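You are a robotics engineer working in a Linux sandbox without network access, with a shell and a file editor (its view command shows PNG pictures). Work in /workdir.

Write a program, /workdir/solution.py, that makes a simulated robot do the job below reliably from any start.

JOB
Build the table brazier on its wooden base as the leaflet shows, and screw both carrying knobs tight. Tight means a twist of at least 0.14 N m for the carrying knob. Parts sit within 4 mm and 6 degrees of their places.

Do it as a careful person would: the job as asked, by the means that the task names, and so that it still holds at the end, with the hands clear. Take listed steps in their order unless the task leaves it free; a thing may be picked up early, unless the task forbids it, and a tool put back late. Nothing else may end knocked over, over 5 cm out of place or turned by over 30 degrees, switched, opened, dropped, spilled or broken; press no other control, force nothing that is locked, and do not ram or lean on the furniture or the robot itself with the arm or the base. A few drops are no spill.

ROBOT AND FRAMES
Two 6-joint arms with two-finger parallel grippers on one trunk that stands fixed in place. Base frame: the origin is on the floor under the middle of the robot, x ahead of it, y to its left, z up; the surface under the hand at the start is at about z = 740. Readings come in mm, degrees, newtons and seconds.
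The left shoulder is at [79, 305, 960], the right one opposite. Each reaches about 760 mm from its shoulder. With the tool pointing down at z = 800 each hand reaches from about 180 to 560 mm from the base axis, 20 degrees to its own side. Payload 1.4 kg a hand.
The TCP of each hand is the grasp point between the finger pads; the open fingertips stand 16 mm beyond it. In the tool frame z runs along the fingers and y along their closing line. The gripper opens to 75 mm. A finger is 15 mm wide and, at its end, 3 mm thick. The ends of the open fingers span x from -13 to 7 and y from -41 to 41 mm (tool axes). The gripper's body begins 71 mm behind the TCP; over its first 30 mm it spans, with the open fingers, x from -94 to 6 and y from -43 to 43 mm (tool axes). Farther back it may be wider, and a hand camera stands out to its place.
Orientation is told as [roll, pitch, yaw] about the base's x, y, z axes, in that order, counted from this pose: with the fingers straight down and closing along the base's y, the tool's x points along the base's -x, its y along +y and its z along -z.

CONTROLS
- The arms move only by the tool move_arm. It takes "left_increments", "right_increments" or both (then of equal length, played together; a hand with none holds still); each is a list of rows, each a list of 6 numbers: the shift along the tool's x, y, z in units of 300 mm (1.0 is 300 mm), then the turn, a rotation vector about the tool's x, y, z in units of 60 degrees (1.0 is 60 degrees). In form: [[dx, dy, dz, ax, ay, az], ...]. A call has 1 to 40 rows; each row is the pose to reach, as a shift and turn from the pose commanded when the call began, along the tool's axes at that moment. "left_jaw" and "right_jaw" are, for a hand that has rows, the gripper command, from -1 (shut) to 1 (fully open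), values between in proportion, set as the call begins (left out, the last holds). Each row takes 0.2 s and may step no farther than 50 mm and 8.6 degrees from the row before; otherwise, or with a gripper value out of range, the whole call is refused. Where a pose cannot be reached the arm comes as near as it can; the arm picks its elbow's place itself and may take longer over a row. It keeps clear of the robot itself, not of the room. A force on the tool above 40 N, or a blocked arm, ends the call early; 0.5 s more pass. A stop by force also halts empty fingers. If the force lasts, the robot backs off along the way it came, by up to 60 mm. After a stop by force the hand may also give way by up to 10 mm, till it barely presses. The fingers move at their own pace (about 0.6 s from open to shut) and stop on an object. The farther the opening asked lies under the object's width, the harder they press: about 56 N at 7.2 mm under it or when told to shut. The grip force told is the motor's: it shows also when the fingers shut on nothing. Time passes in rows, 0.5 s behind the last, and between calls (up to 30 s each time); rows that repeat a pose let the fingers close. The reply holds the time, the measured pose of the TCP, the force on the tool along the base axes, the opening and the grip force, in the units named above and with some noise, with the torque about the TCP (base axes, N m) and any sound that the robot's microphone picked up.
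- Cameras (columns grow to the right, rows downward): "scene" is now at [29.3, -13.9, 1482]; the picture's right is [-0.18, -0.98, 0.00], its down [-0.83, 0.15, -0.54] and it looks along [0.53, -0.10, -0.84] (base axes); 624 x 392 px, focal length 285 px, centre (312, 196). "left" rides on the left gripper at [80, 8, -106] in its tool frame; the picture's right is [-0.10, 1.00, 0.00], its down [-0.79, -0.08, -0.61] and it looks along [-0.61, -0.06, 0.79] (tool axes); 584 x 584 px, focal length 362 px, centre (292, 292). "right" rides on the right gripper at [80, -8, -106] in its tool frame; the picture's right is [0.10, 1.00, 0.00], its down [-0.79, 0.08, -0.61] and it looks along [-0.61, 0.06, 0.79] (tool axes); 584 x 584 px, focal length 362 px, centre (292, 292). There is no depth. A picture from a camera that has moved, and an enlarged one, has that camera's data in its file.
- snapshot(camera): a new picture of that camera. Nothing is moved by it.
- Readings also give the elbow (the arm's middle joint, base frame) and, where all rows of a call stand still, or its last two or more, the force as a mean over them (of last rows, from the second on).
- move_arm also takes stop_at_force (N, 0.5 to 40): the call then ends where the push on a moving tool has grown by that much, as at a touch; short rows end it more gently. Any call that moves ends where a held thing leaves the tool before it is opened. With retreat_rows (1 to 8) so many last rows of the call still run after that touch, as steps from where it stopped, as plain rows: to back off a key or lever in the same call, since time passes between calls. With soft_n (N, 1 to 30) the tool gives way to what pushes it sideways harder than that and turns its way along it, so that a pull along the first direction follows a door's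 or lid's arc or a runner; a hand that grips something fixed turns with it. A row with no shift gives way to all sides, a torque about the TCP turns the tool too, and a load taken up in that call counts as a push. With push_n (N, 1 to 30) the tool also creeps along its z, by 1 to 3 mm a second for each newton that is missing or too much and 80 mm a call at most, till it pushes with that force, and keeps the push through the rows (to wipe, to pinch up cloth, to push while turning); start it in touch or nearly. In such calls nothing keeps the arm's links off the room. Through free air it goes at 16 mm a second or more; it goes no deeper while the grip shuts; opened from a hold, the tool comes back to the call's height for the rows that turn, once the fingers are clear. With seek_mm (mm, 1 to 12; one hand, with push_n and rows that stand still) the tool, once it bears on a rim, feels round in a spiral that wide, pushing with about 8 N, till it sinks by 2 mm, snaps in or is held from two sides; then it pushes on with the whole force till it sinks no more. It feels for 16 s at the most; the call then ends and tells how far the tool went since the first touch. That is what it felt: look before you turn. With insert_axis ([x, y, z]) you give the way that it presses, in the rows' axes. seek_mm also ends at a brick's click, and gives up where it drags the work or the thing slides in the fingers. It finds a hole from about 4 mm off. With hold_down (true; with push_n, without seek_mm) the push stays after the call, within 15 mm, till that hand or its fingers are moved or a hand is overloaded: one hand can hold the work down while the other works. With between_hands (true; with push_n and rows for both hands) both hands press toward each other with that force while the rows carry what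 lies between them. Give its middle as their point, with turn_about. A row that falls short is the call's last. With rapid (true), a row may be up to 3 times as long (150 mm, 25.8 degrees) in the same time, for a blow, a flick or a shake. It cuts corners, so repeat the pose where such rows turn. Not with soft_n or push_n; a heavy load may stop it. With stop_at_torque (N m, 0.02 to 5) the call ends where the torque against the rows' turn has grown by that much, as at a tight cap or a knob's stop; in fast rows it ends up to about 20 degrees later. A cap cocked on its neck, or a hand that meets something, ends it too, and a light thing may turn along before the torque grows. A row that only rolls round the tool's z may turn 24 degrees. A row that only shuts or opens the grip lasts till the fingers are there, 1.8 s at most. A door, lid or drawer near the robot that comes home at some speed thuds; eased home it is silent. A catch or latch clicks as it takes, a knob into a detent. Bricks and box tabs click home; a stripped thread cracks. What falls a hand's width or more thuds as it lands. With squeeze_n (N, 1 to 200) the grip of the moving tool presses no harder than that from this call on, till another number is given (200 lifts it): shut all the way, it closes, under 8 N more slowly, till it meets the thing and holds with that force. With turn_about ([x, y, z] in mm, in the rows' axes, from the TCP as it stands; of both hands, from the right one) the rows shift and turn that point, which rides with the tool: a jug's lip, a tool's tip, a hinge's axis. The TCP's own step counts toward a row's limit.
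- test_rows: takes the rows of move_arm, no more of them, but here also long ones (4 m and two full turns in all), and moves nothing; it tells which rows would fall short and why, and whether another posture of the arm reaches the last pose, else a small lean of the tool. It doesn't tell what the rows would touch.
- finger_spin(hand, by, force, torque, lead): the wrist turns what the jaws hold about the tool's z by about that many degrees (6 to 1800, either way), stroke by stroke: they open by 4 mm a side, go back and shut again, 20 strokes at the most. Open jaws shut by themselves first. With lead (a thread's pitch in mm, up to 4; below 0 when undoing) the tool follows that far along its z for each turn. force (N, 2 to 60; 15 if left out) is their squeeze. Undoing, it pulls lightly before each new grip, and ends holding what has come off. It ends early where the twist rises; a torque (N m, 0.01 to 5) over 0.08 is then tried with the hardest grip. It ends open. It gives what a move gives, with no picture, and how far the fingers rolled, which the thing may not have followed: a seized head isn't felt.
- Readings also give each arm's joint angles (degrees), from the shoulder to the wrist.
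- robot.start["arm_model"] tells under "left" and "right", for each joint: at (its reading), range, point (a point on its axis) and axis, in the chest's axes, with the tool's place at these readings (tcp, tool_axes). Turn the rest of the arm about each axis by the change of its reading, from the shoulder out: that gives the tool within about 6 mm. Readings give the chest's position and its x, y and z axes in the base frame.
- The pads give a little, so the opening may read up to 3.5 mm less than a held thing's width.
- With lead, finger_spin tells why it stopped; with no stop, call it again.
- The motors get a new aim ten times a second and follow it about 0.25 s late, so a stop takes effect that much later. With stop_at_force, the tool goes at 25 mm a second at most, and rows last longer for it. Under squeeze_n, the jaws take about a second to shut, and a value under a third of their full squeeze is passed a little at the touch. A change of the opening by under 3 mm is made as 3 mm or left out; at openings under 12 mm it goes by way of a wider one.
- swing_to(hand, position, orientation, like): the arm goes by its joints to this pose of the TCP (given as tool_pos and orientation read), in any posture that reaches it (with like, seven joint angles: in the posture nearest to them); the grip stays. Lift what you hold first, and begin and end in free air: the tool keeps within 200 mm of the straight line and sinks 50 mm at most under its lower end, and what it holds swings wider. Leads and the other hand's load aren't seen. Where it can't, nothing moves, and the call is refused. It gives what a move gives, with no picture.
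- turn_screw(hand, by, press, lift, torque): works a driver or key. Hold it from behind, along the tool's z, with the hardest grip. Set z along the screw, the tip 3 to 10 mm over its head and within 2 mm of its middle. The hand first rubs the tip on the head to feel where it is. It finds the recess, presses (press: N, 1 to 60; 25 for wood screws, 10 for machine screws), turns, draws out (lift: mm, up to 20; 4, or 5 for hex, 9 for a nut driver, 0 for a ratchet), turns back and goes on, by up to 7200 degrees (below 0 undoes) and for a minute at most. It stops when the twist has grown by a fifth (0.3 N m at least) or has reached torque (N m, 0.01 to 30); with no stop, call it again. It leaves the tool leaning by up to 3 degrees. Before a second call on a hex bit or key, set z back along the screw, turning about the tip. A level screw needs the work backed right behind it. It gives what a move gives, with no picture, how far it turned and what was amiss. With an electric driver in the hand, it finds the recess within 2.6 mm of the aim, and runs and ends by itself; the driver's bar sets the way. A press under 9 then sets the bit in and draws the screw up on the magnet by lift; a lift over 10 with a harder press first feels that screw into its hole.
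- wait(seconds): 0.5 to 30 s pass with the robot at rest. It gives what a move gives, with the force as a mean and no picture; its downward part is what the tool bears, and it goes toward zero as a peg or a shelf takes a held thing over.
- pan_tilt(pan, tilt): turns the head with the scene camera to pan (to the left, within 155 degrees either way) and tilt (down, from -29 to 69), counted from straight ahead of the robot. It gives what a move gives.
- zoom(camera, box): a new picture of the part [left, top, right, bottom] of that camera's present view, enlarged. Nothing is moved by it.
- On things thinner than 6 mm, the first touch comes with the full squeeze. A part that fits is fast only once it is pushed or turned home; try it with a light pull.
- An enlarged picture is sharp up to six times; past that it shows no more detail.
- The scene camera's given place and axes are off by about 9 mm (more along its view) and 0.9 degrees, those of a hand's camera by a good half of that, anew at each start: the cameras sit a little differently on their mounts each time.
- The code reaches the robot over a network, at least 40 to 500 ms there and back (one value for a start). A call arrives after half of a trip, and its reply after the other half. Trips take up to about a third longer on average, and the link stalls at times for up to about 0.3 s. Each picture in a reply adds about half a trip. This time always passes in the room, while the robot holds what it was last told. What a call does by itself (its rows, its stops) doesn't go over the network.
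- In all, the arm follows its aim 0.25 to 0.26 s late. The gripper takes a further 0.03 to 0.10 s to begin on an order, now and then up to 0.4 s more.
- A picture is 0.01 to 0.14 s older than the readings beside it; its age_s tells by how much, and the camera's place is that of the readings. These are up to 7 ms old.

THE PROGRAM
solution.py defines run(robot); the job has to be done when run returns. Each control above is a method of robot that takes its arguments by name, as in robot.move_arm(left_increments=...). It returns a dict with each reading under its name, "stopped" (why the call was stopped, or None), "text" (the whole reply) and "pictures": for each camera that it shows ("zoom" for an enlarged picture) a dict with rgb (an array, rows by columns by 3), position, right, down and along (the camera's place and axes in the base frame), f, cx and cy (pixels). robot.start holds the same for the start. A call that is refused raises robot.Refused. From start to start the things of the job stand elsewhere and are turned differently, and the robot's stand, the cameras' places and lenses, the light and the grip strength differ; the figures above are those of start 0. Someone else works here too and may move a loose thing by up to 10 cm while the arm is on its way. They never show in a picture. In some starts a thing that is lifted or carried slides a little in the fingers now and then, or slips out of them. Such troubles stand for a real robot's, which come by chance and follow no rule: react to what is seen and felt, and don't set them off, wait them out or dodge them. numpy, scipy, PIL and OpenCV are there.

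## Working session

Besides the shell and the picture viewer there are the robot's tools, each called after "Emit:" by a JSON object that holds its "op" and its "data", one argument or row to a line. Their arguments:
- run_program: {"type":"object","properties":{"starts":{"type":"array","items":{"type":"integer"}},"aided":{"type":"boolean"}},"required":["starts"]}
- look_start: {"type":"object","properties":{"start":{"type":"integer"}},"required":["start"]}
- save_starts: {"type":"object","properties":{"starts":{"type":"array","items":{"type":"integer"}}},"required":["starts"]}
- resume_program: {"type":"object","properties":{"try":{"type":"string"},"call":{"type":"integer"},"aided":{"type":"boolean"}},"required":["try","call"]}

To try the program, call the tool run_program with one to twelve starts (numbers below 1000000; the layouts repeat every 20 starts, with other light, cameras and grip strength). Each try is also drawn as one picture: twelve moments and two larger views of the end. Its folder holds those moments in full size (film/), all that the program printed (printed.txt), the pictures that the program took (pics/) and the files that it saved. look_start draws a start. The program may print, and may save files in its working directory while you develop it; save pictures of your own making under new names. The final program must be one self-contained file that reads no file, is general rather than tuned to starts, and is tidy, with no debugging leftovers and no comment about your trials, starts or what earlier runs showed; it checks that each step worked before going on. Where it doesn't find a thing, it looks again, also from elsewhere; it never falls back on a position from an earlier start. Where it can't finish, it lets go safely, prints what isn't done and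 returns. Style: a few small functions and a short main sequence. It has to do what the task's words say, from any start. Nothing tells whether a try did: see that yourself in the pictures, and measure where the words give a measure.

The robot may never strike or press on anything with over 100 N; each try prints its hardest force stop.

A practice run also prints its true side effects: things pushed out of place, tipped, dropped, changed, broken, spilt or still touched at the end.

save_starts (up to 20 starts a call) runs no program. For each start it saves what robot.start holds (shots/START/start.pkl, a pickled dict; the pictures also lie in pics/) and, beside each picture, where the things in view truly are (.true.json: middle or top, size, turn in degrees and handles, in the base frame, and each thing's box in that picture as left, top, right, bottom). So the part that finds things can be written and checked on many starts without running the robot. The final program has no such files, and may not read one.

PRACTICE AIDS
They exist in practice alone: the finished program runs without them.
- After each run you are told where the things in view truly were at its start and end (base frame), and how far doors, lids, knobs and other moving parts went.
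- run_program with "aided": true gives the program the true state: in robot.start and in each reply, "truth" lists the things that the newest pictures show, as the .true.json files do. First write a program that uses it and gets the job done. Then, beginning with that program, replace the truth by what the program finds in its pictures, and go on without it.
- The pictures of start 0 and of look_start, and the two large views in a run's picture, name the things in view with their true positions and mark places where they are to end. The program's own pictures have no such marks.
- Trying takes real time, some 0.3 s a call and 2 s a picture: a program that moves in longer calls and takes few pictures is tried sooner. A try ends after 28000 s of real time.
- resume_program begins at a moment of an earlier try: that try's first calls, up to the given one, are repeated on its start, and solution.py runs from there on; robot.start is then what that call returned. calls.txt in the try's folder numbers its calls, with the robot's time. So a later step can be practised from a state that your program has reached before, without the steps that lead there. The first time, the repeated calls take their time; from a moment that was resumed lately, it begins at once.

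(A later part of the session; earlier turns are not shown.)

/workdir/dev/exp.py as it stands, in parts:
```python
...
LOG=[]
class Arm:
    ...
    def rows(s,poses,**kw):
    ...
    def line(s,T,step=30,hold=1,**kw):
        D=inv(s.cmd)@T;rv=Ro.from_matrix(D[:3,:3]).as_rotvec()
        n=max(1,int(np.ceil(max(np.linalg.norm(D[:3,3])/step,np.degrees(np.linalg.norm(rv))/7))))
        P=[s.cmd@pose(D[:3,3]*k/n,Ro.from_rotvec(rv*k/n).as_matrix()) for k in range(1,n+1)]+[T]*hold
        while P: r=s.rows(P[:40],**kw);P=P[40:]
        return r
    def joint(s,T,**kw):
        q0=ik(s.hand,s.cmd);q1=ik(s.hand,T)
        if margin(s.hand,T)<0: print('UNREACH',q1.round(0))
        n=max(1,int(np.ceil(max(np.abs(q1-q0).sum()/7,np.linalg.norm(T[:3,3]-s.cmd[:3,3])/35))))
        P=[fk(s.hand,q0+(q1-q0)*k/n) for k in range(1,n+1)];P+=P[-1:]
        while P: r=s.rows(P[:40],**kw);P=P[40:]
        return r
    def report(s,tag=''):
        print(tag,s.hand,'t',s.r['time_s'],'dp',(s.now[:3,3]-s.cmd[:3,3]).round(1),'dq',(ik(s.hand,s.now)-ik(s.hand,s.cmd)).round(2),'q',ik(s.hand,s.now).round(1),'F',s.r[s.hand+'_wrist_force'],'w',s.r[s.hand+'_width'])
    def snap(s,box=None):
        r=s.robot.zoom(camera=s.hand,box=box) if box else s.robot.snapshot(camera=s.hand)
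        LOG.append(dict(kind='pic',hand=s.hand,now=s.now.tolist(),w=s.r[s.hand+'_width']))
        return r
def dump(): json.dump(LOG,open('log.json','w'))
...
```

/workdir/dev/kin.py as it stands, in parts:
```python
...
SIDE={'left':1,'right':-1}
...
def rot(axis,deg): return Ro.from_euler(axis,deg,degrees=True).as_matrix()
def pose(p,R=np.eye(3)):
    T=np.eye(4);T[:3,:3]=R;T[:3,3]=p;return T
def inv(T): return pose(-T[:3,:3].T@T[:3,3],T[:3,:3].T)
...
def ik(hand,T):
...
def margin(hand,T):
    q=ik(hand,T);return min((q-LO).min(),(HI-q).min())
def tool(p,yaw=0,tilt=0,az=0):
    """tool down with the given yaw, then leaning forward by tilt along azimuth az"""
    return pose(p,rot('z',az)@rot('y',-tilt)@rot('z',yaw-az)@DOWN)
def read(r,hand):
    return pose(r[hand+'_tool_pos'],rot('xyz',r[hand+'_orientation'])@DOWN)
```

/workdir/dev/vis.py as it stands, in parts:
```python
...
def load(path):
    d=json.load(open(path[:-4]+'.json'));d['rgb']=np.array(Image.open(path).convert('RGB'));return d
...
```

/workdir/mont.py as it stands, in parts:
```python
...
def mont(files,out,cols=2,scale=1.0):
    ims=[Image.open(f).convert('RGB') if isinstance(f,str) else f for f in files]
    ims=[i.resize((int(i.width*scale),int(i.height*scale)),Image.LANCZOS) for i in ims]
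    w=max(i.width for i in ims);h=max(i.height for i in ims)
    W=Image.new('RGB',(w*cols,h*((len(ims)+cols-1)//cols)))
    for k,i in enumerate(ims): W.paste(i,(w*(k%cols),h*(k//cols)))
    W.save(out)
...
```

View /workdir/tmp/a.png

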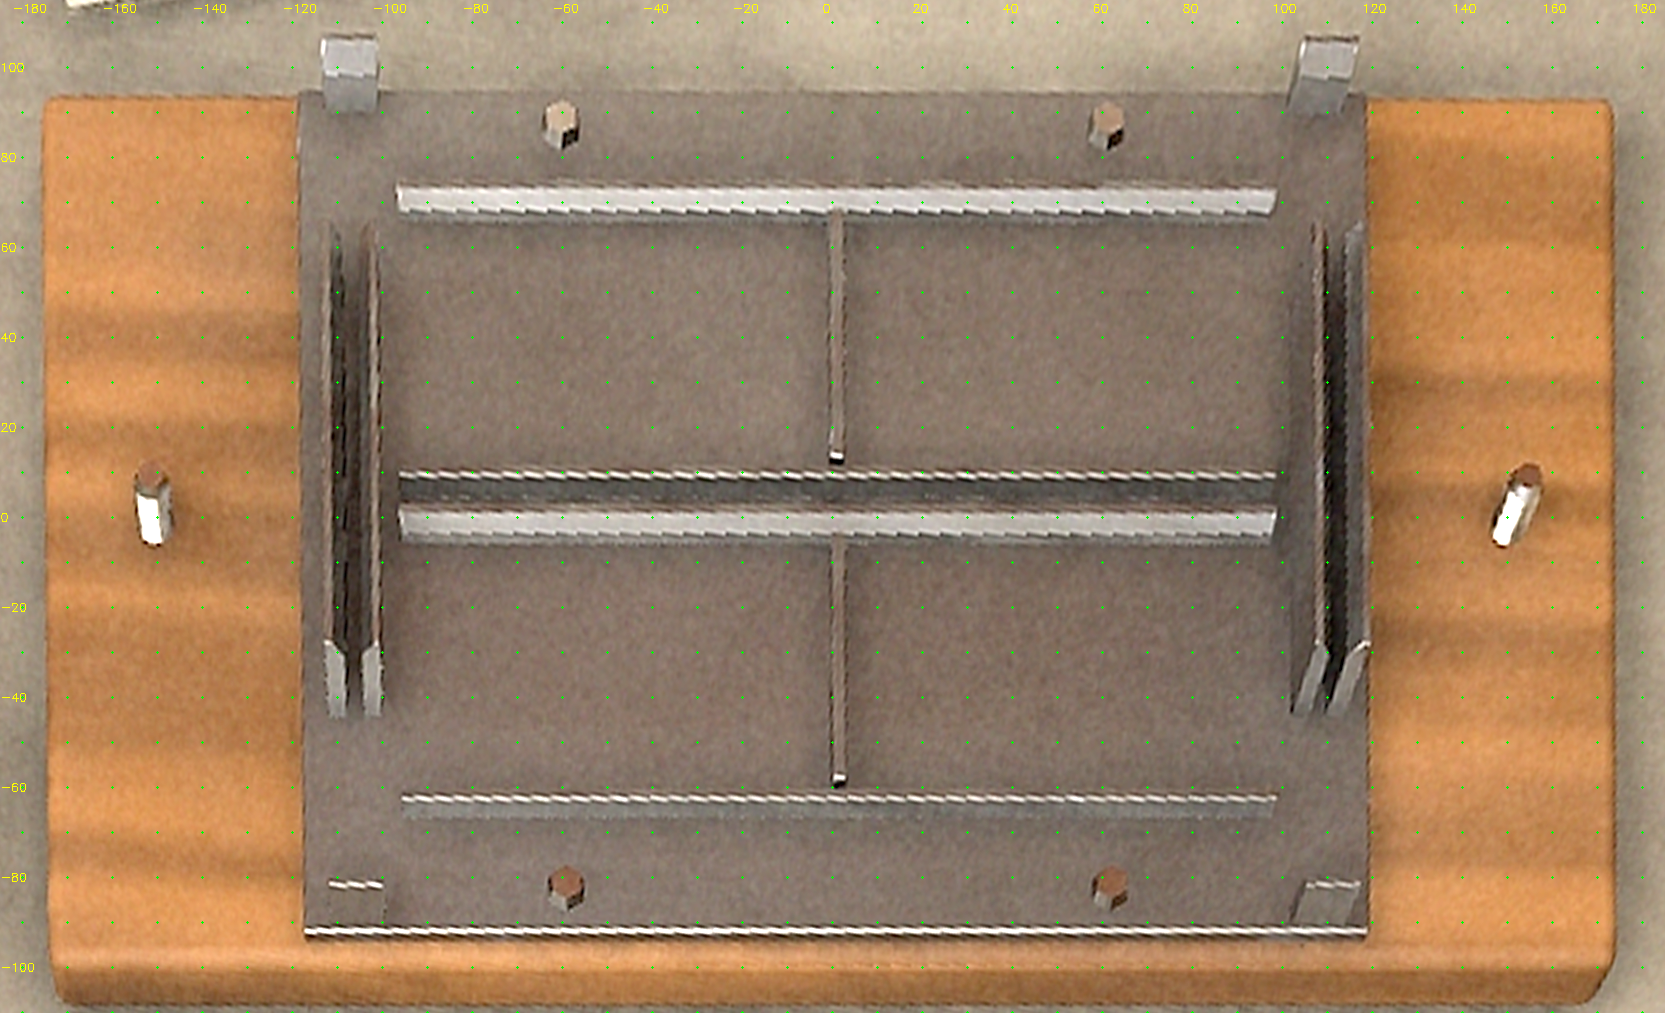

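```bash
cd /workdir/dev; cat > fit.py <<'E'
import cv2,numpy as np
from scipy.spatial import ConvexHull
from scipy.ndimage import gaussian_filter1d, maximum_filter1d
from kin import *
def move(T,P): return np.asarray(P,float)@T[:3,:3].T+T[:3,3]
def twist(x): return pose(x[:3],Ro.from_rotvec(x[3:],degrees=True).as_matrix())
def untwist(T): return np.r_[T[:3,3],Ro.from_matrix(T[:3,:3]).as_rotvec(degrees=True)]
def box(x,y,z): return np.array([[a,b,c] for a in x for b in y for c in z],float)
def lathe(profile,n=24):
    a=np.arange(n)*2*np.pi/n
    return np.array([[r*np.cos(t),r*np.sin(t),z] for r,z in profile for t in a])
class Shape:
    def __init__(s,solids,tints=None,spacing=3.0):
        s.solids=solids;s.planes=[];rows=[];off=0
        for k,V in enumerate(solids):
            h=ConvexHull(V);s.planes.append(np.unique(h.equations.round(5),axis=0))
            for i,near in enumerate(h.neighbors):
                for m,j in enumerate(near):
                    n1,n2=h.equations[i,:3],h.equations[j,:3]
                    if j>i and n1@n2<.9999:
                        a,b=np.delete(h.simplices[i],m);L=np.linalg.norm(V[b]-V[a]);n=max(1,round(L/spacing))
                        for t in (np.arange(n)+.5)/n:
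                            rows.append([*(V[a]+t*(V[b]-V[a])),*(V[b]-V[a])/L,*n1,*n2,L/n/spacing,k,a+off,b+off,t])
            off+=len(V)
        E=np.array(rows)
        filled=sum(s.inside(E[:,:3]+.2*(a*E[:,6:9]+b*E[:,9:12])).astype(int) for a,b in((1,1),(1,-1),(-1,1)))
        sharp=(E[:,6:9]*E[:,9:12]).sum(1)<.75
        own=np.abs((E[:,6:9]*E[:,9:12]).sum(1))<.01
        E=E[~(own&(filled%2==1))&(filled<3)]
        s.p,s.t,s.n1,s.n2,s.w,s.solid=E[:,:3],E[:,3:6],E[:,6:9],E[:,9:12],E[:,12],E[:,13].astype(int)
        s.ab=E[:,14:];s.sharp=(s.n1*s.n2).sum(1)<.8
        s.tint=np.array([(tints or {}).get(k,(0,0,0)) for k in range(len(solids))],float)[s.solid]
    def inside(s,P):
        return np.any([(P@h[:,:3].T+h[:,3]).max(1)<-1e-3 for h in s.planes],0)
    def hides(s,eye,P,grow=-.15):
        hid=np.zeros(len(P),bool)
        for h in s.planes:
            a=h[:,:3]@eye+h[:,3]-grow;b=P@h[:,:3].T+h[:,3]-grow
            k=np.flatnonzero(~((a>0)&(b>0)).any(1));b=b[k]
            t=a/np.where(np.abs(a-b)<1e-9,1e-9,a-b)
            hid[k]|=np.where(a>0,t,0).max(1)<np.where(b>0,t,1).min(1)
        return hid
class View:
    def __init__(s,d):
        s.rgb=d['rgb'];s.f=d['f'];s.c=np.array([d['cx']-.5,d['cy']-.5])
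        u,_,vt=np.linalg.svd(np.array([d['right'],d['down'],d['along']]).T);s.read=pose(d['position'],u@vt);s.pose=s.read
        im=cv2.GaussianBlur(s.rgb.astype(np.float32),(0,0),.6)+8
        r,g,b=np.log(im).transpose(2,0,1)
        s.feat=np.dstack([(r+g+b)/3,1.5*(r-b),2.5*(g-(r+b)/2)])
    def px(s,X): return X[...,:2]/X[...,2:]*s.f+s.c
def outline(view,shape,M,others=()):
    """edge samples of shape (pose M in the camera frame) that the view shows"""
    eye=inv(M)[:3,3];ray=eye-shape.p;ray/=np.linalg.norm(ray,axis=1)[:,None]
    f1=(ray*shape.n1).sum(1);f2=(ray*shape.n2).sum(1)
    rim=(f1>0)!=(f2>0)
    X=move(M,shape.p);uv=view.px(X);h,w=view.rgb.shape[:2]
    k=np.flatnonzero((rim|((f1>0)&shape.sharp))&(X[:,2]>15)&(uv>3).all(1)&(uv<[w-4,h-4]).all(1))
    k=k[~shape.hides(eye,shape.p[k])]
    for sh,N,grow in others:
        k=k[~sh.hides(inv(N)[:3,3],move(inv(N),X[k]),grow)]
    X=X[k];t=view.px(X+shape.t[k]@M[:3,:3].T)-uv[k];L=np.linalg.norm(t,axis=1)+1e-9;t/=L[:,None]
    n=t[:,::-1]*[1,-1]
    n*=np.where(((view.px(X+(shape.n1+shape.n2)[k]@M[:3,:3].T*.1)-uv[k])*n).sum(1)<0,-1,1)[:,None]
    return k,X,uv[k],n,rim[k],np.minimum(1,L*X[:,2]/view.f*1.3)
STEP=.5
def profiles(view,uv,n,tint,reach):
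    s=np.arange(-reach,reach+STEP/2,STEP);t=n[:,::-1]*[1,-1];acc=0
    for a in(-2,-1,0,1,2):
        q=(uv[:,None]+n[:,None]*s[:,None]+t[:,None]*a).astype(np.float32)
        acc=acc+cv2.remap(view.feat,q[...,0],q[...,1],cv2.INTER_LINEAR,borderMode=cv2.BORDER_REPLICATE)/5
    g=gaussian_filter1d(acc,1.0,axis=1,order=1)/STEP
    r=np.linalg.norm(g,axis=2);has=tint.any(1)
    r[has]=np.maximum(0,-(g[has]*tint[has,None]).sum(2))
    return s,r
def jac(view,X,n,G):
    """pixels along n per mm and degree of a twist of the frame G (given in the camera frame)"""
    g=np.c_[n,-(n*X[:,:2]).sum(1)/X[:,2]]*(view.f/X[:,2])[:,None]
    return np.c_[g@G[:3,:3],np.radians(np.cross(X-G[:3,3],g))@G[:3,:3]]
def peaks(s,r):
    top=(r==maximum_filter1d(r,3,axis=1));top[:,[0,-1]]=False
    a,b=np.roll(r,1,1),np.roll(r,-1,1)
    at=s+STEP*np.clip(.5*(b-a)/np.maximum(2*r-a-b,1e-9),-.5,.5)
    strength=r*r/(r*r+.035**2)*top*np.sqrt(r/(maximum_filter1d(r,9,axis=1)+1e-9))
    return at,strength
def measure(view,shape,M,others,reach):
    k,X,uv,n,rim,fore=outline(view,shape,M,others)
    if len(k)<3: return None
    s,r=profiles(view,uv,n,shape.tint[k]*rim[:,None],reach)
    at,st=peaks(s,r)
    return dict(k=k,X=X,uv=uv,n=n,w=shape.w[k]*fore*np.where(rim,1,.5),s=s,at=at,st=st)
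def pull(m,d,sig):
    e=m['st']*np.exp(-.5*((m['at']-d[:,None])/sig)**2);tot=e.sum(1)
    return (e*m['at']).sum(1)/(tot+1e-9),m['w']*tot/(tot+.3)
def fit(view,shape,M0,cov,others=(),rng=np.random.default_rng(0)):
    info=np.linalg.inv(cov);M=M0;post=cov
    for it in range(4):
        k,X,uv,n,rim,_=outline(view,shape,M,others)
        if len(k)<3: return M0,cov,0,0
        J=jac(view,X,n,M);spread=np.sqrt(np.einsum('ij,jk,ik->i',J,cov,J))
        reach=int(np.clip(3*np.percentile(spread,80),5,60)) if it==0 else (8,4,4)[it-1]
        m=measure(view,shape,M,others,reach);x0=untwist(inv(M)@M0);x=np.zeros(6)
        if it==0:
            L=np.linalg.cholesky(cov);Z=np.zeros((1,6));pick=slice(None,None,1+len(k)//300)
            for scale in(1.2,.6,.3,.15,.08):
                sig=max(1.2,reach*scale/8)
                S=gaussian_filter1d(maximum_filter1d(m['st'][pick],3,axis=1),sig/STEP,axis=1)*sig*2;S=np.log(.15+np.minimum(S,1));S[:,[0,-1]]=np.log(.2)
                Z=np.r_[Z,Z[rng.integers(len(Z),size=2000)]+scale*rng.normal(size=(2000,6))]
                idx=np.clip(np.rint((Z@L.T@J[pick].T+reach)/STEP).astype(int),0,S.shape[1]-1)
                score=S[np.arange(len(S)),idx]@m['w'][pick]/m['w'][pick].sum()*60-.5*(Z*Z).sum(1)
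                Z=Z[np.argsort(-score)[:30]]
            x=L@Z[0]
        for sig in ((3,2,2,1.5,1.5),(2,1.5,1.5,1,1),(1,1,.8,.8),(.8,.8,.8))[it]:
            y,w=pull(m,J@x,sig);W=w/(6*sig*sig)
            H=J.T@(J*W[:,None])+info;x=np.linalg.solve(H,J.T@(W*y)+info@x0)
        M=M@twist(x)
    return M,np.linalg.inv(H),w.sum()/m['w'].sum(),m['w'].sum()
def draw(view,items,others=(),scale=2,gain=1.5):
    im=cv2.resize(view.rgb,None,fx=scale,fy=scale,interpolation=cv2.INTER_CUBIC)
    im=(255*np.clip(im/255*gain,0,1)**.8).astype(np.uint8)
    for shape,M,col in items:
        k,X,uv,n,rim,_=outline(view,shape,M,others)
        for p in (uv+.5)*scale-.5: cv2.circle(im,(int(p[0]*16),int(p[1]*16)),10,col,-1,cv2.LINE_AA,4)
    return im
E
cat > models.py <<'E'
from fit import *
WARM=(0,1,0)
BP=dict(wx=175,wy=96,wz=20,wr=3,sx=118,sy=93,sz=23,hu=106,hi=2,ho=6,hv=45,hz=46,hc=41,ht=4.5,ru=97,r1=3,r2=7,r3=63,r4=67,rz=29,rc=26,rt=2,cx=1.5,cz=27,c1=8,c2=62,lw=6,l1=87,l2=91,lz=39,lc=33,lt=2.5,su=150,sr=4,stz=37,bu=60,bv=83,br=4,bz=27)
def base_solids(P=BP):
    globals().update(P)
    V=[]
    for c in box((-1,1),(-1,1),(-1,1)):
        mid=c*[wx-wr,wy-wr,wz/2-wr]+[0,0,wz/2]
        V+=[mid+wr*c*d/np.linalg.norm(d) for d in np.array([[1,0,0],[0,1,0],[0,0,1],[1,1,0],[1,0,1],[0,1,1],[1,1,1],[2.4,0,1],[1,0,2.4],[0,2.4,1],[0,1,2.4]])]
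    S=[np.array(V),box((-sx,sx),(-sy,sy),(wz,sz))]
    def wall(a,b,top,shoulder,z): return [(a,sz),(b,sz),(b,z),(top,z),(a,shoulder)]
    for s in(-1,1):
        for t in(-1,1):
            S.append(np.array([[s*hu+t*u,v,z] for u,z in wall(hi,ho,ht,hc,hz) for v in(-hv,hv)]))
            S.append(np.array([[s*hu+u,t*v,z] for v,z in wall(l1,l2,l1+lt,lc,lz) for u in(-lw,lw)]))
        S.append(np.array([[u,s*v,z] for v,z in wall(r2,r1,r2-rt,rc,rz) for u in(-ru,ru)]))
        S.append(np.array([[u,s*v,z] for v,z in wall(r3,r4,r3+rt,rc,rz) for u in(-ru,ru)]))
        S.append(box((-cx,cx),(s*c1,s*c2),(sz,cz)))
        S.append(lathe([(sr,wz),(sr,stz)],12)+[s*su,0,0])
    return S
def base(P=BP): return Shape(base_solids(P),{0:WARM})
def finger(side,w):
    return np.array([[x,side*(w/2+y),z] for x,y,z in [(2,0,16),(-9,0,16),(2,3,16),(-9,3,16),(5,0,-62),(5,30,-62),(-75,0,-62),(-75,30,-62)]])
def gripper(w): return Shape([finger(1,w),finger(-1,w),box((-94,8),(-75,75),(-120,-60))])
E
cat > t1.py <<'E'
from vis import load
from models import *
from PIL import Image
import glob,json,sys,time
sys.path.append('..');from mont import mont
np.set_printoptions(precision=2,suppress=True,linewidth=200)
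B=base();print(len(B.p));T=pose([512,0,740],rot('z',-90))
log=[l for l in json.load(open('../runs/004_start8/log.json')) if l['kind']=='pic']
files=sorted(f for f in glob.glob('../runs/004_start8/pics/*.png') if ('left' in f or 'right' in f) and '000' not in f)
G=gripper(75);ims=[]
for f,l in zip(files,log):
    now=np.array(l['now'])
    if abs(now[1,3])>150: continue
    v=View(load(f));M0=inv(v.pose)@T;N=inv(v.pose)@now
    t0=time.time()
    M,cov,q,n=fit(v,B,M0,np.diag([8,8,8,2,2,2.])**2,[(G,N,6)])
    true=T@inv(M)@N
    print(f[-13:],round(q,2),int(n),'dp',true[:3,3]-now[:3,3],'dr',Ro.from_matrix(true[:3,:3]@now[:3,:3].T).as_rotvec(degrees=True),np.sqrt(np.diag(cov)),round(time.time()-t0,2))
    ims.append(Image.fromarray(draw(v,[(B,M0,(255,0,0)),(B,M,(0,255,0))],[(G,N,6)],scale=1)))
mont(ims,'../tmp/a.png',4,.8)
E
python3 t1.py
```

```text
6948
009_right.png 0.63 1366 dp [ 3.28 -7.38 -1.1 ] dr [-0.55  1.1  -4.28] [0.1  0.16 0.24 0.16 0.11 0.06] 0.18
011_right.png 0.6 1066 dp [ 2.83 -5.79 -1.35] dr [-0.66  1.26 -3.89] [0.09 0.13 0.21 0.14 0.12 0.06] 0.15
013_right.png 0.56 1300 dp [ 0.41 -9.66 -1.9 ] dr [ 0.92  0.84 -3.85] [0.07 0.11 0.17 0.13 0.09 0.04] 0.2
016_right.png 0.66 889 dp [ 0.25 -2.08 -3.37] dr [-1.63  1.86 -3.95] [0.09 0.11 0.27 0.17 0.13 0.07] 0.14
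018_right.png 0.64 1153 dp [ 0.8  -5.96 -6.  ] dr [-0.95  2.56 -3.87] [0.1  0.07 0.15 0.14 0.1  0.05] 0.18
021_right.png 0.59 1385 dp [ 3.39 -9.11 -4.93] dr [-0.77  1.93 -3.77] [0.09 0.13 0.15 0.11 0.09 0.06] 0.18
023_right.png 0.58 861 dp [-3.49 -2.3   5.88] dr [-0.45 -1.76 -3.73] [0.13 0.18 0.17 0.18 0.15 0.09] 0.13
/045_left.png 0.64 1414 dp [-4.75 -2.81  9.51] dr [ 0.76 -1.33  2.97] [0.1  0.15 0.22 0.15 0.1  0.06] 0.16
/047_left.png 0.62 1118 dp [-4.11 -4.42  9.68] dr [ 0.82 -1.06  2.71] [0.09 0.14 0.2  0.14 0.1  0.06] 0.15
/049_left.png 0.62 1408 dp [-7.37  2.11  8.41] dr [-0.03 -0.38  2.81] [0.07 0.11 0.16 0.11 0.07 0.04] 0.2
/052_left.png 0.66 1024 dp [-6.23  2.94  9.28] dr [ 0.35 -0.09  2.63] [0.09 0.1  0.27 0.18 0.13 0.06] 0.16
/054_left.png 0.65 1307 dp [-7.91  7.56  6.23] dr [-0.67  0.35  2.59] [0.09 0.07 0.14 0.13 0.07 0.05] 0.19
```

View /workdir/tmp/a.png

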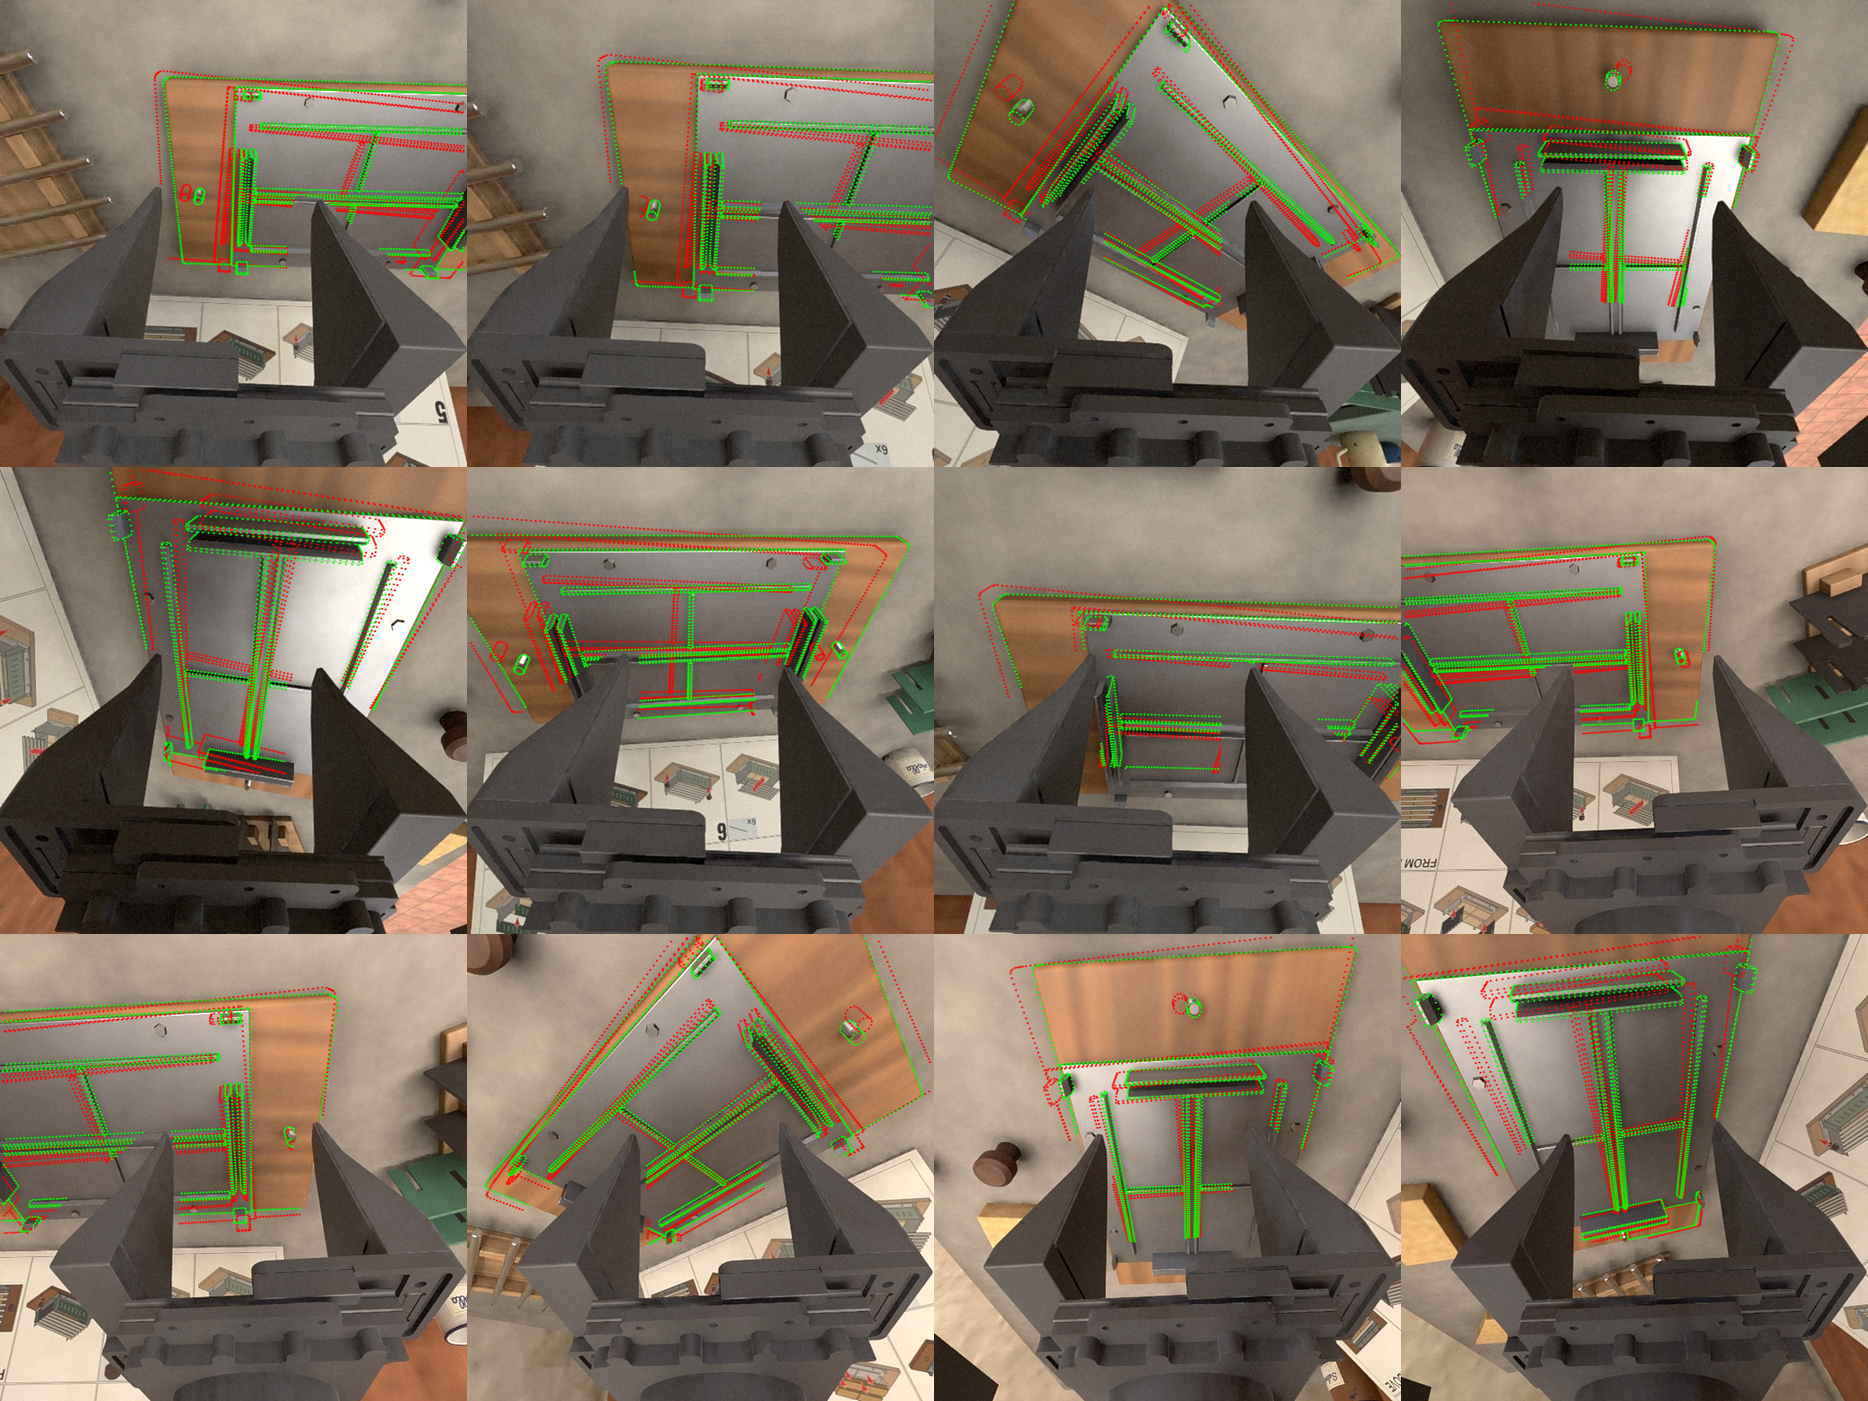

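```bash
cd /workdir/dev; cat > e3.py <<'E'
def run(robot):
    L=Arm(robot,'left');R=Arm(robot,'right')
    b=[t for t in robot.start['truth'] if t['name']=='brazier base'][0]
    LOG.append(dict(kind='truth',b=b))
    c=np.array(b['centre'])
    L.joint(tool([250,480,950],20));R.joint(tool([250,-480,950],-20))
    robot.pan_tilt(pan=0,tilt=56)
    r=robot.snapshot(camera='scene');p=r['pictures']['scene']
    d=c-p['position'];u=p['cx']+p['f']*(d@p['right'])/(d@p['along']);v=p['cy']+p['f']*(d@p['down'])/(d@p['along'])
    robot.zoom(camera='scene',box=[int(u-70),int(v-44),int(u+70),int(v+44)])
    if c[0]>580:
        B=pose([c[0],c[1],740],rot('z',b['yaw']));yaw=b['yaw']+90
        def at(A,dz,dv=0): return tool((B@[-106*SIDE[A.hand],-35+dv,dz,1])[:3],yaw,28,yaw)
        for A in (L,R):
            A.joint(at(A,120,-20),jaw=45);A.line(at(A,48));A.report();A.snap();A.line(A.cmd,hold=4,jaw=0);A.report()
        for dv in (-40,-80,-110,-125):
            rows={}
            for A in (L,R):
                D=inv(A.cmd)@at(A,48,dv);rows[A.hand+'_increments']=[[*map(float,D[:3,3]/300*k/6),0,0,0] for k in range(1,7)];A.cmd=at(A,48,dv)
            r=robot.move_arm(**rows)
            for A in (L,R): A.r=r;A.now=read(r,A.hand);A.report()
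            print([(t['centre'],t['yaw']) for t in r['truth'] if t['name']=='brazier base'])
        for A in (L,R):
            A.line(A.now.copy());A.line(A.cmd,hold=4,jaw=45);A.line(pose([0,0,100])@A.cmd)
        robot.snapshot(camera='scene');return
    rng=np.random.default_rng(int(c[0]))
    for A in (R,L):
        s=SIDE[A.hand];n=0
        while n<14:
            p=c+[rng.uniform(-90,50),s*rng.uniform(0,150),rng.uniform(75,130)]
            T=tool(p,-s*rng.uniform(-15,110),rng.choice([0,0,rng.uniform(0,28)]),rng.uniform(-90,90))
            if margin(A.hand,T)<3 or ik(A.hand,T)[2]<28: continue
            n+=1
            A.joint(T);A.snap()
            if n%2:
                A.line(pose(rng.normal(size=3)*3)@T,hold=2);A.snap()
        A.joint(tool([250,480*SIDE[A.hand],950],20*SIDE[A.hand]))
        for w in (75,50,25,8,0):
            A.line(A.cmd,hold=4,jaw=w);A.snap()
    dump()
E
cat kin.py exp.py e3.py > ../solution.py
```

```text
(no output)
```

Emit:
{"op": "run_program", "data": {
  "starts": [4,16,15,10],
  "aided": true
}}

```text
start 4: the program ran to its end; ended at 43 s after 24 calls; force stops 0; side effects: none; picture: runs/007_start4/film.png
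truly, at the start (base frame, mm): brazier base middle [592.0, 24.0, 763.0], turned -76.0 degrees; firebrick middle [376.0, 471.0, 751.0], turned 168.0 degrees; firebrick middle [384.0, 236.0, 751.0], turned 22.0 degrees; firebrick middle [388.0, -203.0, 751.0], turned -93.0 degrees; firebrick middle [410.0, -386.0, 751.0], turned 110.0 degrees; notched end plate middle [474.0, 395.0, 792.0], turned -92.0 degrees; side plate middle [566.0, 391.0, 781.0], turned -92.0 degrees; notched end plate middle [520.0, 393.0, 792.0], turned -92.0 degrees; side plate middle [612.0, 389.0, 781.0], turned -92.0 degrees; grill bar middle [480.0, -335.0, 767.0], turned -90.0 degrees; grill bar middle [520.0, -335.0, 767.0], turned -90.0 degrees; grill bar middle [560.0, -335.0, 767.0], turned -90.0 degrees; grill bar middle [600.0, -335.0, 767.0], turned -90.0 degrees; grill bar middle [640.0, -335.0, 767.0], turned -90.0 degrees; grill bar middle [680.0, -334.0, 767.0], turned -90.0 degrees; carrying knob middle [374.0, -112.0, 758.0], turned 130.0 degrees
truly, at the end (base frame, mm): brazier base middle [494.0, 6.0, 763.0], turned -75.0 degrees; firebrick middle [376.0, 471.0, 751.0], turned 168.0 degrees; firebrick middle [384.0, 236.0, 751.0], turned 22.0 degrees; firebrick middle [388.0, -203.0, 751.0], turned -93.0 degrees; firebrick middle [410.0, -386.0, 751.0], turned 110.0 degrees; notched end plate middle [474.0, 395.0, 792.0], turned -92.0 degrees; side plate middle [566.0, 391.0, 781.0], turned -92.0 degrees; notched end plate middle [520.0, 393.0, 792.0], turned -92.0 degrees; side plate middle [612.0, 389.0, 781.0], turned -92.0 degrees; grill bar middle [480.0, -335.0, 767.0], turned -90.0 degrees; grill bar middle [520.0, -335.0, 767.0], turned -90.0 degrees;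 grill bar middle [560.0, -335.0, 767.0], turned -90.0 degrees; grill bar middle [600.0, -335.0, 767.0], turned -90.0 degrees; grill bar middle [640.0, -335.0, 767.0], turned -90.0 degrees; grill bar middle [680.0, -334.0, 767.0], turned -90.0 degrees; carrying knob middle [374.0, -112.0, 758.0], turned 130.0 degrees
 left t 13.7 dp [1.1 0.6 3.4] dq [-0.01 -0.14 -0.57  0.74 -0.4  -0.11] q [-23.8  48.7  66.4  42.1 -17.1 -34.5] F [-1.6, 0.8, 1.0] w 45.0
 left t 15.8 dp [ 2.6 -2.1  2.9] dq [-0.31 -0.09 -0.31 -0.48 -0.2   2.09] q [-24.1  48.8  66.7  40.9 -16.9 -32.3] F [1.6, -1.5, 0.4] w 11.8
 right t 24.0 dp [-2.1 -1.1  2.1] dq [-0.02 -0.64  0.68  0.16  0.01  0.08] q [22.7 59.7 46.3 46.4  4.1  7.8] F [-2.3, -1.8, 0.0] w 45.0
 right t 26.1 dp [-0.4  1.2  2.9] dq [-0.15 -0.4   0.12  0.21 -0.12  3.13] q [22.6 60.  45.7 46.5  4.  10.8] F [0.4, 1.0, 1.2] w 12.1
 left t 27.9 dp [25.1  1.2  3.4] dq [ 0.35  1.1  -1.01 -5.28 -2.44  3.96] q [-26.6  43.9  77.   32.  -20.3 -33.5] F [9.1, -3.3, -0.4] w 11.8
 right t 27.9 dp [24.8 10.   4.3] dq [-0.41  1.05 -0.86 -6.07 -0.02  4.25] q [23.  51.6 63.6 31.2  4.4 12.6] F [17.4, 7.8, -1.2] w 11.8
[([580.0, 23.0, 763.0], -76.0)]
 left t 29.7 dp [23.2  2.9  0.9] dq [ 0.33  1.06 -0.15 -5.91 -3.17  4.49] q [-30.2  38.7  87.2  28.4 -22.4 -36.5] F [10.9, -4.9, -0.2] w 11.8
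 right t 29.7 dp [24.8 12.2  3.2] dq [-0.25  1.37 -1.06 -6.09  0.02  4.19] q [24.  44.  78.1 24.5  4.8 13.3] F [8.3, 3.3, -0.5] w 11.8
[([543.0, 16.0, 763.0], -76.0)]
 left t 31.6 dp [19.3  2.3 -1.3] dq [ 0.29  1.33 -0.41 -4.65 -2.92  3.83] q [-33.3  35.5  92.9  28.2 -23.2 -40.2] F [7.3, -2.9, -0.1] w 11.8
 right t 31.6 dp [23.1 12.4  3.6] dq [-0.26  1.24 -0.99 -5.69 -0.3   3.78] q [24.7 38.6 87.8 20.6  4.8 13.5] F [8.7, 4.2, 0.6] w 11.8
[([512.0, 9.0, 763.0], -75.0)]
 left t 33.4 dp [15.1  1.8 -1.6] dq [ 0.25  1.19 -0.48 -3.41 -2.34  3.02] q [-35.   33.7  95.6  28.9 -23.2 -42.7] F [5.8, -2.1, -0.2] w 11.8
 right t 33.4 dp [21.  12.4  3.2] dq [-0.24  1.28 -1.21 -4.83 -0.55  3.38] q [25.2 36.1 92.1 19.5  4.8 13.5] F [6.5, 3.4, -0.3] w 11.8
[([494.0, 6.0, 763.0], -75.0)]

start 16: the program ran to its end; ended at 156 s after 111 calls; force stops 0; side effects: none; picture: runs/007_start16/film.png
truly, at the start (base frame, mm): brazier base middle [492.0, -30.0, 763.0], turned -92.0 degrees; firebrick middle [335.0, 360.0, 751.0], turned -163.0 degrees; firebrick middle [318.0, 191.0, 751.0], turned 54.0 degrees; firebrick middle [313.0, -146.0, 751.0], turned -166.0 degrees; firebrick middle [339.0, -405.0, 751.0], turned 43.0 degrees; notched end plate middle [478.0, 280.0, 792.0], turned -67.0 degrees; side plate middle [563.0, 315.0, 781.0], turned -67.0 degrees; notched end plate middle [520.0, 298.0, 792.0], turned -67.0 degrees; side plate middle [605.0, 333.0, 781.0], turned -67.0 degrees; grill bar middle [483.0, -360.0, 767.0], turned -105.0 degrees; grill bar middle [522.0, -371.0, 767.0], turned -105.0 degrees; grill bar middle [560.0, -381.0, 767.0], turned -105.0 degrees; grill bar middle [599.0, -391.0, 767.0], turned -105.0 degrees; grill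 bar middle [638.0, -402.0, 767.0], turned -105.0 degrees; grill bar middle [676.0, -412.0, 767.0], turned -105.0 degrees; carrying knob middle [327.0, 3.0, 758.0], turned -109.0 degrees
truly, at the end (base frame, mm): brazier base middle [492.0, -30.0, 763.0], turned -92.0 degrees; firebrick middle [335.0, 360.0, 751.0], turned -163.0 degrees; firebrick middle [318.0, 191.0, 751.0], turned 54.0 degrees; firebrick middle [313.0, -146.0, 751.0], turned -166.0 degrees; firebrick middle [339.0, -405.0, 751.0], turned 43.0 degrees; notched end plate middle [478.0, 280.0, 792.0], turned -67.0 degrees; side plate middle [563.0, 315.0, 781.0], turned -67.0 degrees; notched end plate middle [520.0, 298.0, 792.0], turned -67.0 degrees; side plate middle [605.0, 333.0, 781.0], turned -67.0 degrees; grill bar middle [483.0, -360.0, 767.0], turned -105.0 degrees; grill bar middle [522.0, -371.0, 767.0], turned -105.0 degrees; grill bar middle [560.0, -381.0, 767.0], turned -105.0 degrees; grill bar middle [599.0, -391.0, 767.0], turned -105.0 degrees; grill bar middle [638.0, -402.0, 767.0], turned -105.0 degrees; grill bar middle [676.0, -412.0, 767.0], turned -105.0 degrees; carrying knob middle [327.0, 3.0, 758.0], turned -109.0 degrees

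start 15: the program ran to its end; ended at 156 s after 111 calls; force stops 0; side effects: none; picture: runs/007_start15/film.png
truly, at the start (base frame, mm): brazier base middle [494.0, -34.0, 763.0], turned -94.0 degrees; firebrick middle [290.0, 443.0, 751.0], turned 163.0 degrees; firebrick middle [296.0, 266.0, 751.0], turned -23.0 degrees; firebrick middle [308.0, -103.0, 751.0], turned -68.0 degrees; firebrick middle [257.0, -304.0, 751.0], turned -155.0 degrees; notched end plate middle [432.0, 246.0, 792.0], turned -67.0 degrees; side plate middle [517.0, 282.0, 781.0], turned -67.0 degrees; notched end plate middle [475.0, 264.0, 792.0], turned -67.0 degrees; side plate middle [560.0, 299.0, 781.0], turned -67.0 degrees; grill bar middle [394.0, -366.0, 767.0], turned -88.0 degrees; grill bar middle [434.0, -364.0, 767.0], turned -88.0 degrees; grill bar middle [473.0, -363.0, 767.0], turned -88.0 degrees; grill bar middle [513.0, -361.0, 767.0], turned -88.0 degrees; grill bar middle [553.0, -360.0, 767.0], turned -88.0 degrees; grill bar middle [593.0, -358.0, 767.0], turned -88.0 degrees; carrying knob middle [307.0, 30.0, 758.0], turned 42.0 degrees
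truly, at the end (base frame, mm): brazier base middle [494.0, -34.0, 763.0], turned -94.0 degrees; firebrick middle [290.0, 443.0, 751.0], turned 163.0 degrees; firebrick middle [296.0, 266.0, 751.0], turned -23.0 degrees; firebrick middle [308.0, -103.0, 751.0], turned -68.0 degrees; firebrick middle [257.0, -304.0, 751.0], turned -155.0 degrees; notched end plate middle [432.0, 246.0, 792.0], turned -67.0 degrees; side plate middle [517.0, 282.0, 781.0], turned -67.0 degrees; notched end plate middle [475.0, 264.0, 792.0], turned -67.0 degrees; side plate middle [560.0, 299.0, 781.0], turned -67.0 degrees; grill bar middle [394.0, -366.0, 767.0], turned -88.0 degrees; grill bar middle [434.0, -364.0, 767.0], turned -88.0 degrees; grill bar middle [473.0, -363.0, 767.0], turned -88.0 degrees; grill bar middle [513.0, -361.0, 767.0], turned -88.0 degrees; grill bar middle [553.0, -360.0, 767.0], turned -88.0 degrees; grill bar middle [593.0, -358.0, 767.0], turned -88.0 degrees; carrying knob middle [307.0, 30.0, 758.0], turned 42.0 degrees

start 10: the program ran to its end; ended at 195 s after 111 calls; force stops 0; side effects: none; picture: runs/007_start10/film.png
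truly, at the start (base frame, mm): brazier base middle [496.0, 23.0, 763.0], turned -91.0 degrees; firebrick middle [352.0, 273.0, 751.0], turned 49.0 degrees; firebrick middle [254.0, -92.0, 751.0], turned 62.0 degrees; firebrick middle [300.0, -254.0, 751.0], turned 87.0 degrees; notched end plate middle [500.0, 386.0, 792.0], turned -81.0 degrees; side plate middle [591.0, 399.0, 781.0], turned -81.0 degrees; notched end plate middle [545.0, 393.0, 792.0], turned -81.0 degrees; side plate middle [636.0, 406.0, 781.0], turned -81.0 degrees; grill bar middle [412.0, -326.0, 767.0], turned -85.0 degrees; grill bar middle [452.0, -322.0, 767.0], turned -85.0 degrees; grill bar middle [492.0, -319.0, 767.0], turned -85.0 degrees; grill bar middle [531.0, -315.0, 767.0], turned -85.0 degrees; grill bar middle [571.0, -312.0, 767.0], turned -85.0 degrees; grill bar middle [611.0, -308.0, 767.0], turned -85.0 degrees; carrying knob middle [355.0, -140.0, 758.0], turned 47.0 degrees; carrying knob middle [312.0, 139.0, 758.0], turned 109.0 degrees
truly, at the end (base frame, mm): brazier base middle [496.0, 23.0, 763.0], turned -91.0 degrees; firebrick middle [290.0, 481.0, 751.0], turned -22.0 degrees; firebrick middle [352.0, 273.0, 751.0], turned 49.0 degrees; firebrick middle [254.0, -92.0, 751.0], turned 62.0 degrees; firebrick middle [300.0, -254.0, 751.0], turned 87.0 degrees; notched end plate middle [500.0, 386.0, 792.0], turned -81.0 degrees; side plate middle [591.0, 399.0, 781.0], turned -81.0 degrees; notched end plate middle [545.0, 393.0, 792.0], turned -81.0 degrees; side plate middle [636.0, 406.0, 781.0], turned -81.0 degrees; grill bar middle [412.0, -326.0, 767.0], turned -85.0 degrees; grill bar middle [452.0, -322.0, 767.0], turned -85.0 degrees; grill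 bar middle [492.0, -319.0, 767.0], turned -85.0 degrees; grill bar middle [531.0, -315.0, 767.0], turned -85.0 degrees; grill bar middle [571.0, -312.0, 767.0], turned -85.0 degrees; grill bar middle [611.0, -308.0, 767.0], turned -85.0 degrees; carrying knob middle [355.0, -140.0, 758.0], turned 47.0 degrees
```

```bash
cd /workdir; ls runs; cut -c1-200 runs/007*/printed.txt | head -24
```

```text
002_start0
003_start0
004_start8
005_start8
006_start8
007_start10
007_start15
007_start16
007_start4
 left t 13.7 dp [1.1 0.6 3.4] dq [-0.01 -0.14 -0.57  0.74 -0.4  -0.11] q [-23.8  48.7  66.4  42.1 -17.1 -34.5] F [-1.6, 0.8, 1.0] w 45.0
 left t 15.8 dp [ 2.6 -2.1  2.9] dq [-0.31 -0.09 -0.31 -0.48 -0.2   2.09] q [-24.1  48.8  66.7  40.9 -16.9 -32.3] F [1.6, -1.5, 0.4] w 11.8
 right t 24.0 dp [-2.1 -1.1  2.1] dq [-0.02 -0.64  0.68  0.16  0.01  0.08] q [22.7 59.7 46.3 46.4  4.1  7.8] F [-2.3, -1.8, 0.0] w 45.0
 right t 26.1 dp [-0.4  1.2  2.9] dq [-0.15 -0.4   0.12  0.21 -0.12  3.13] q [22.6 60.  45.7 46.5  4.  10.8] F [0.4, 1.0, 1.2] w 12.1
 left t 27.9 dp [25.1  1.2  3.4] dq [ 0.35  1.1  -1.01 -5.28 -2.44  3.96] q [-26.6  43.9  77.   32.  -20.3 -33.5] F [9.1, -3.3, -0.4] w 11.8
 right t 27.9 dp [24.8 10.   4.3] dq [-0.41  1.05 -0.86 -6.07 -0.02  4.25] q [23.  51.6 63.6 31.2  4.4 12.6] F [17.4, 7.8, -1.2] w 11.8
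[([580.0, 23.0, 763.0], -76.0)]
 left t 29.7 dp [23.2  2.9  0.9] dq [ 0.33  1.06 -0.15 -5.91 -3.17  4.49] q [-30.2  38.7  87.2  28.4 -22.4 -36.5] F [10.9, -4.9, -0.2] w 11.8
 right t 29.7 dp [24.8 12.2  3.2] dq [-0.25  1.37 -1.06 -6.09  0.02  4.19] q [24.  44.  78.1 24.5  4.8 13.3] F [8.3, 3.3, -0.5] w 11.8
[([543.0, 16.0, 763.0], -76.0)]
 left t 31.6 dp [19.3  2.3 -1.3] dq [ 0.29  1.33 -0.41 -4.65 -2.92  3.83] q [-33.3  35.5  92.9  28.2 -23.2 -40.2] F [7.3, -2.9, -0.1] w 11.8
 right t 31.6 dp [23.1 12.4  3.6] dq [-0.26  1.24 -0.99 -5.69 -0.3   3.78] q [24.7 38.6 87.8 20.6  4.8 13.5] F [8.7, 4.2, 0.6] w 11.8
[([512.0, 9.0, 763.0], -75.0)]
 left t 33.4 dp [15.1  1.8 -1.6] dq [ 0.25  1.19 -0.48 -3.41 -2.34  3.02] q [-35.   33.7  95.6  28.9 -23.2 -42.7] F [5.8, -2.1, -0.2] w 11.8
 right t 33.4 dp [21.  12.4  3.2] dq [-0.24  1.28 -1.21 -4.83 -0.55  3.38] q [25.2 36.1 92.1 19.5  4.8 13.5] F [6.5, 3.4, -0.3] w 11.8
[([494.0, 6.0, 763.0], -75.0)]
```

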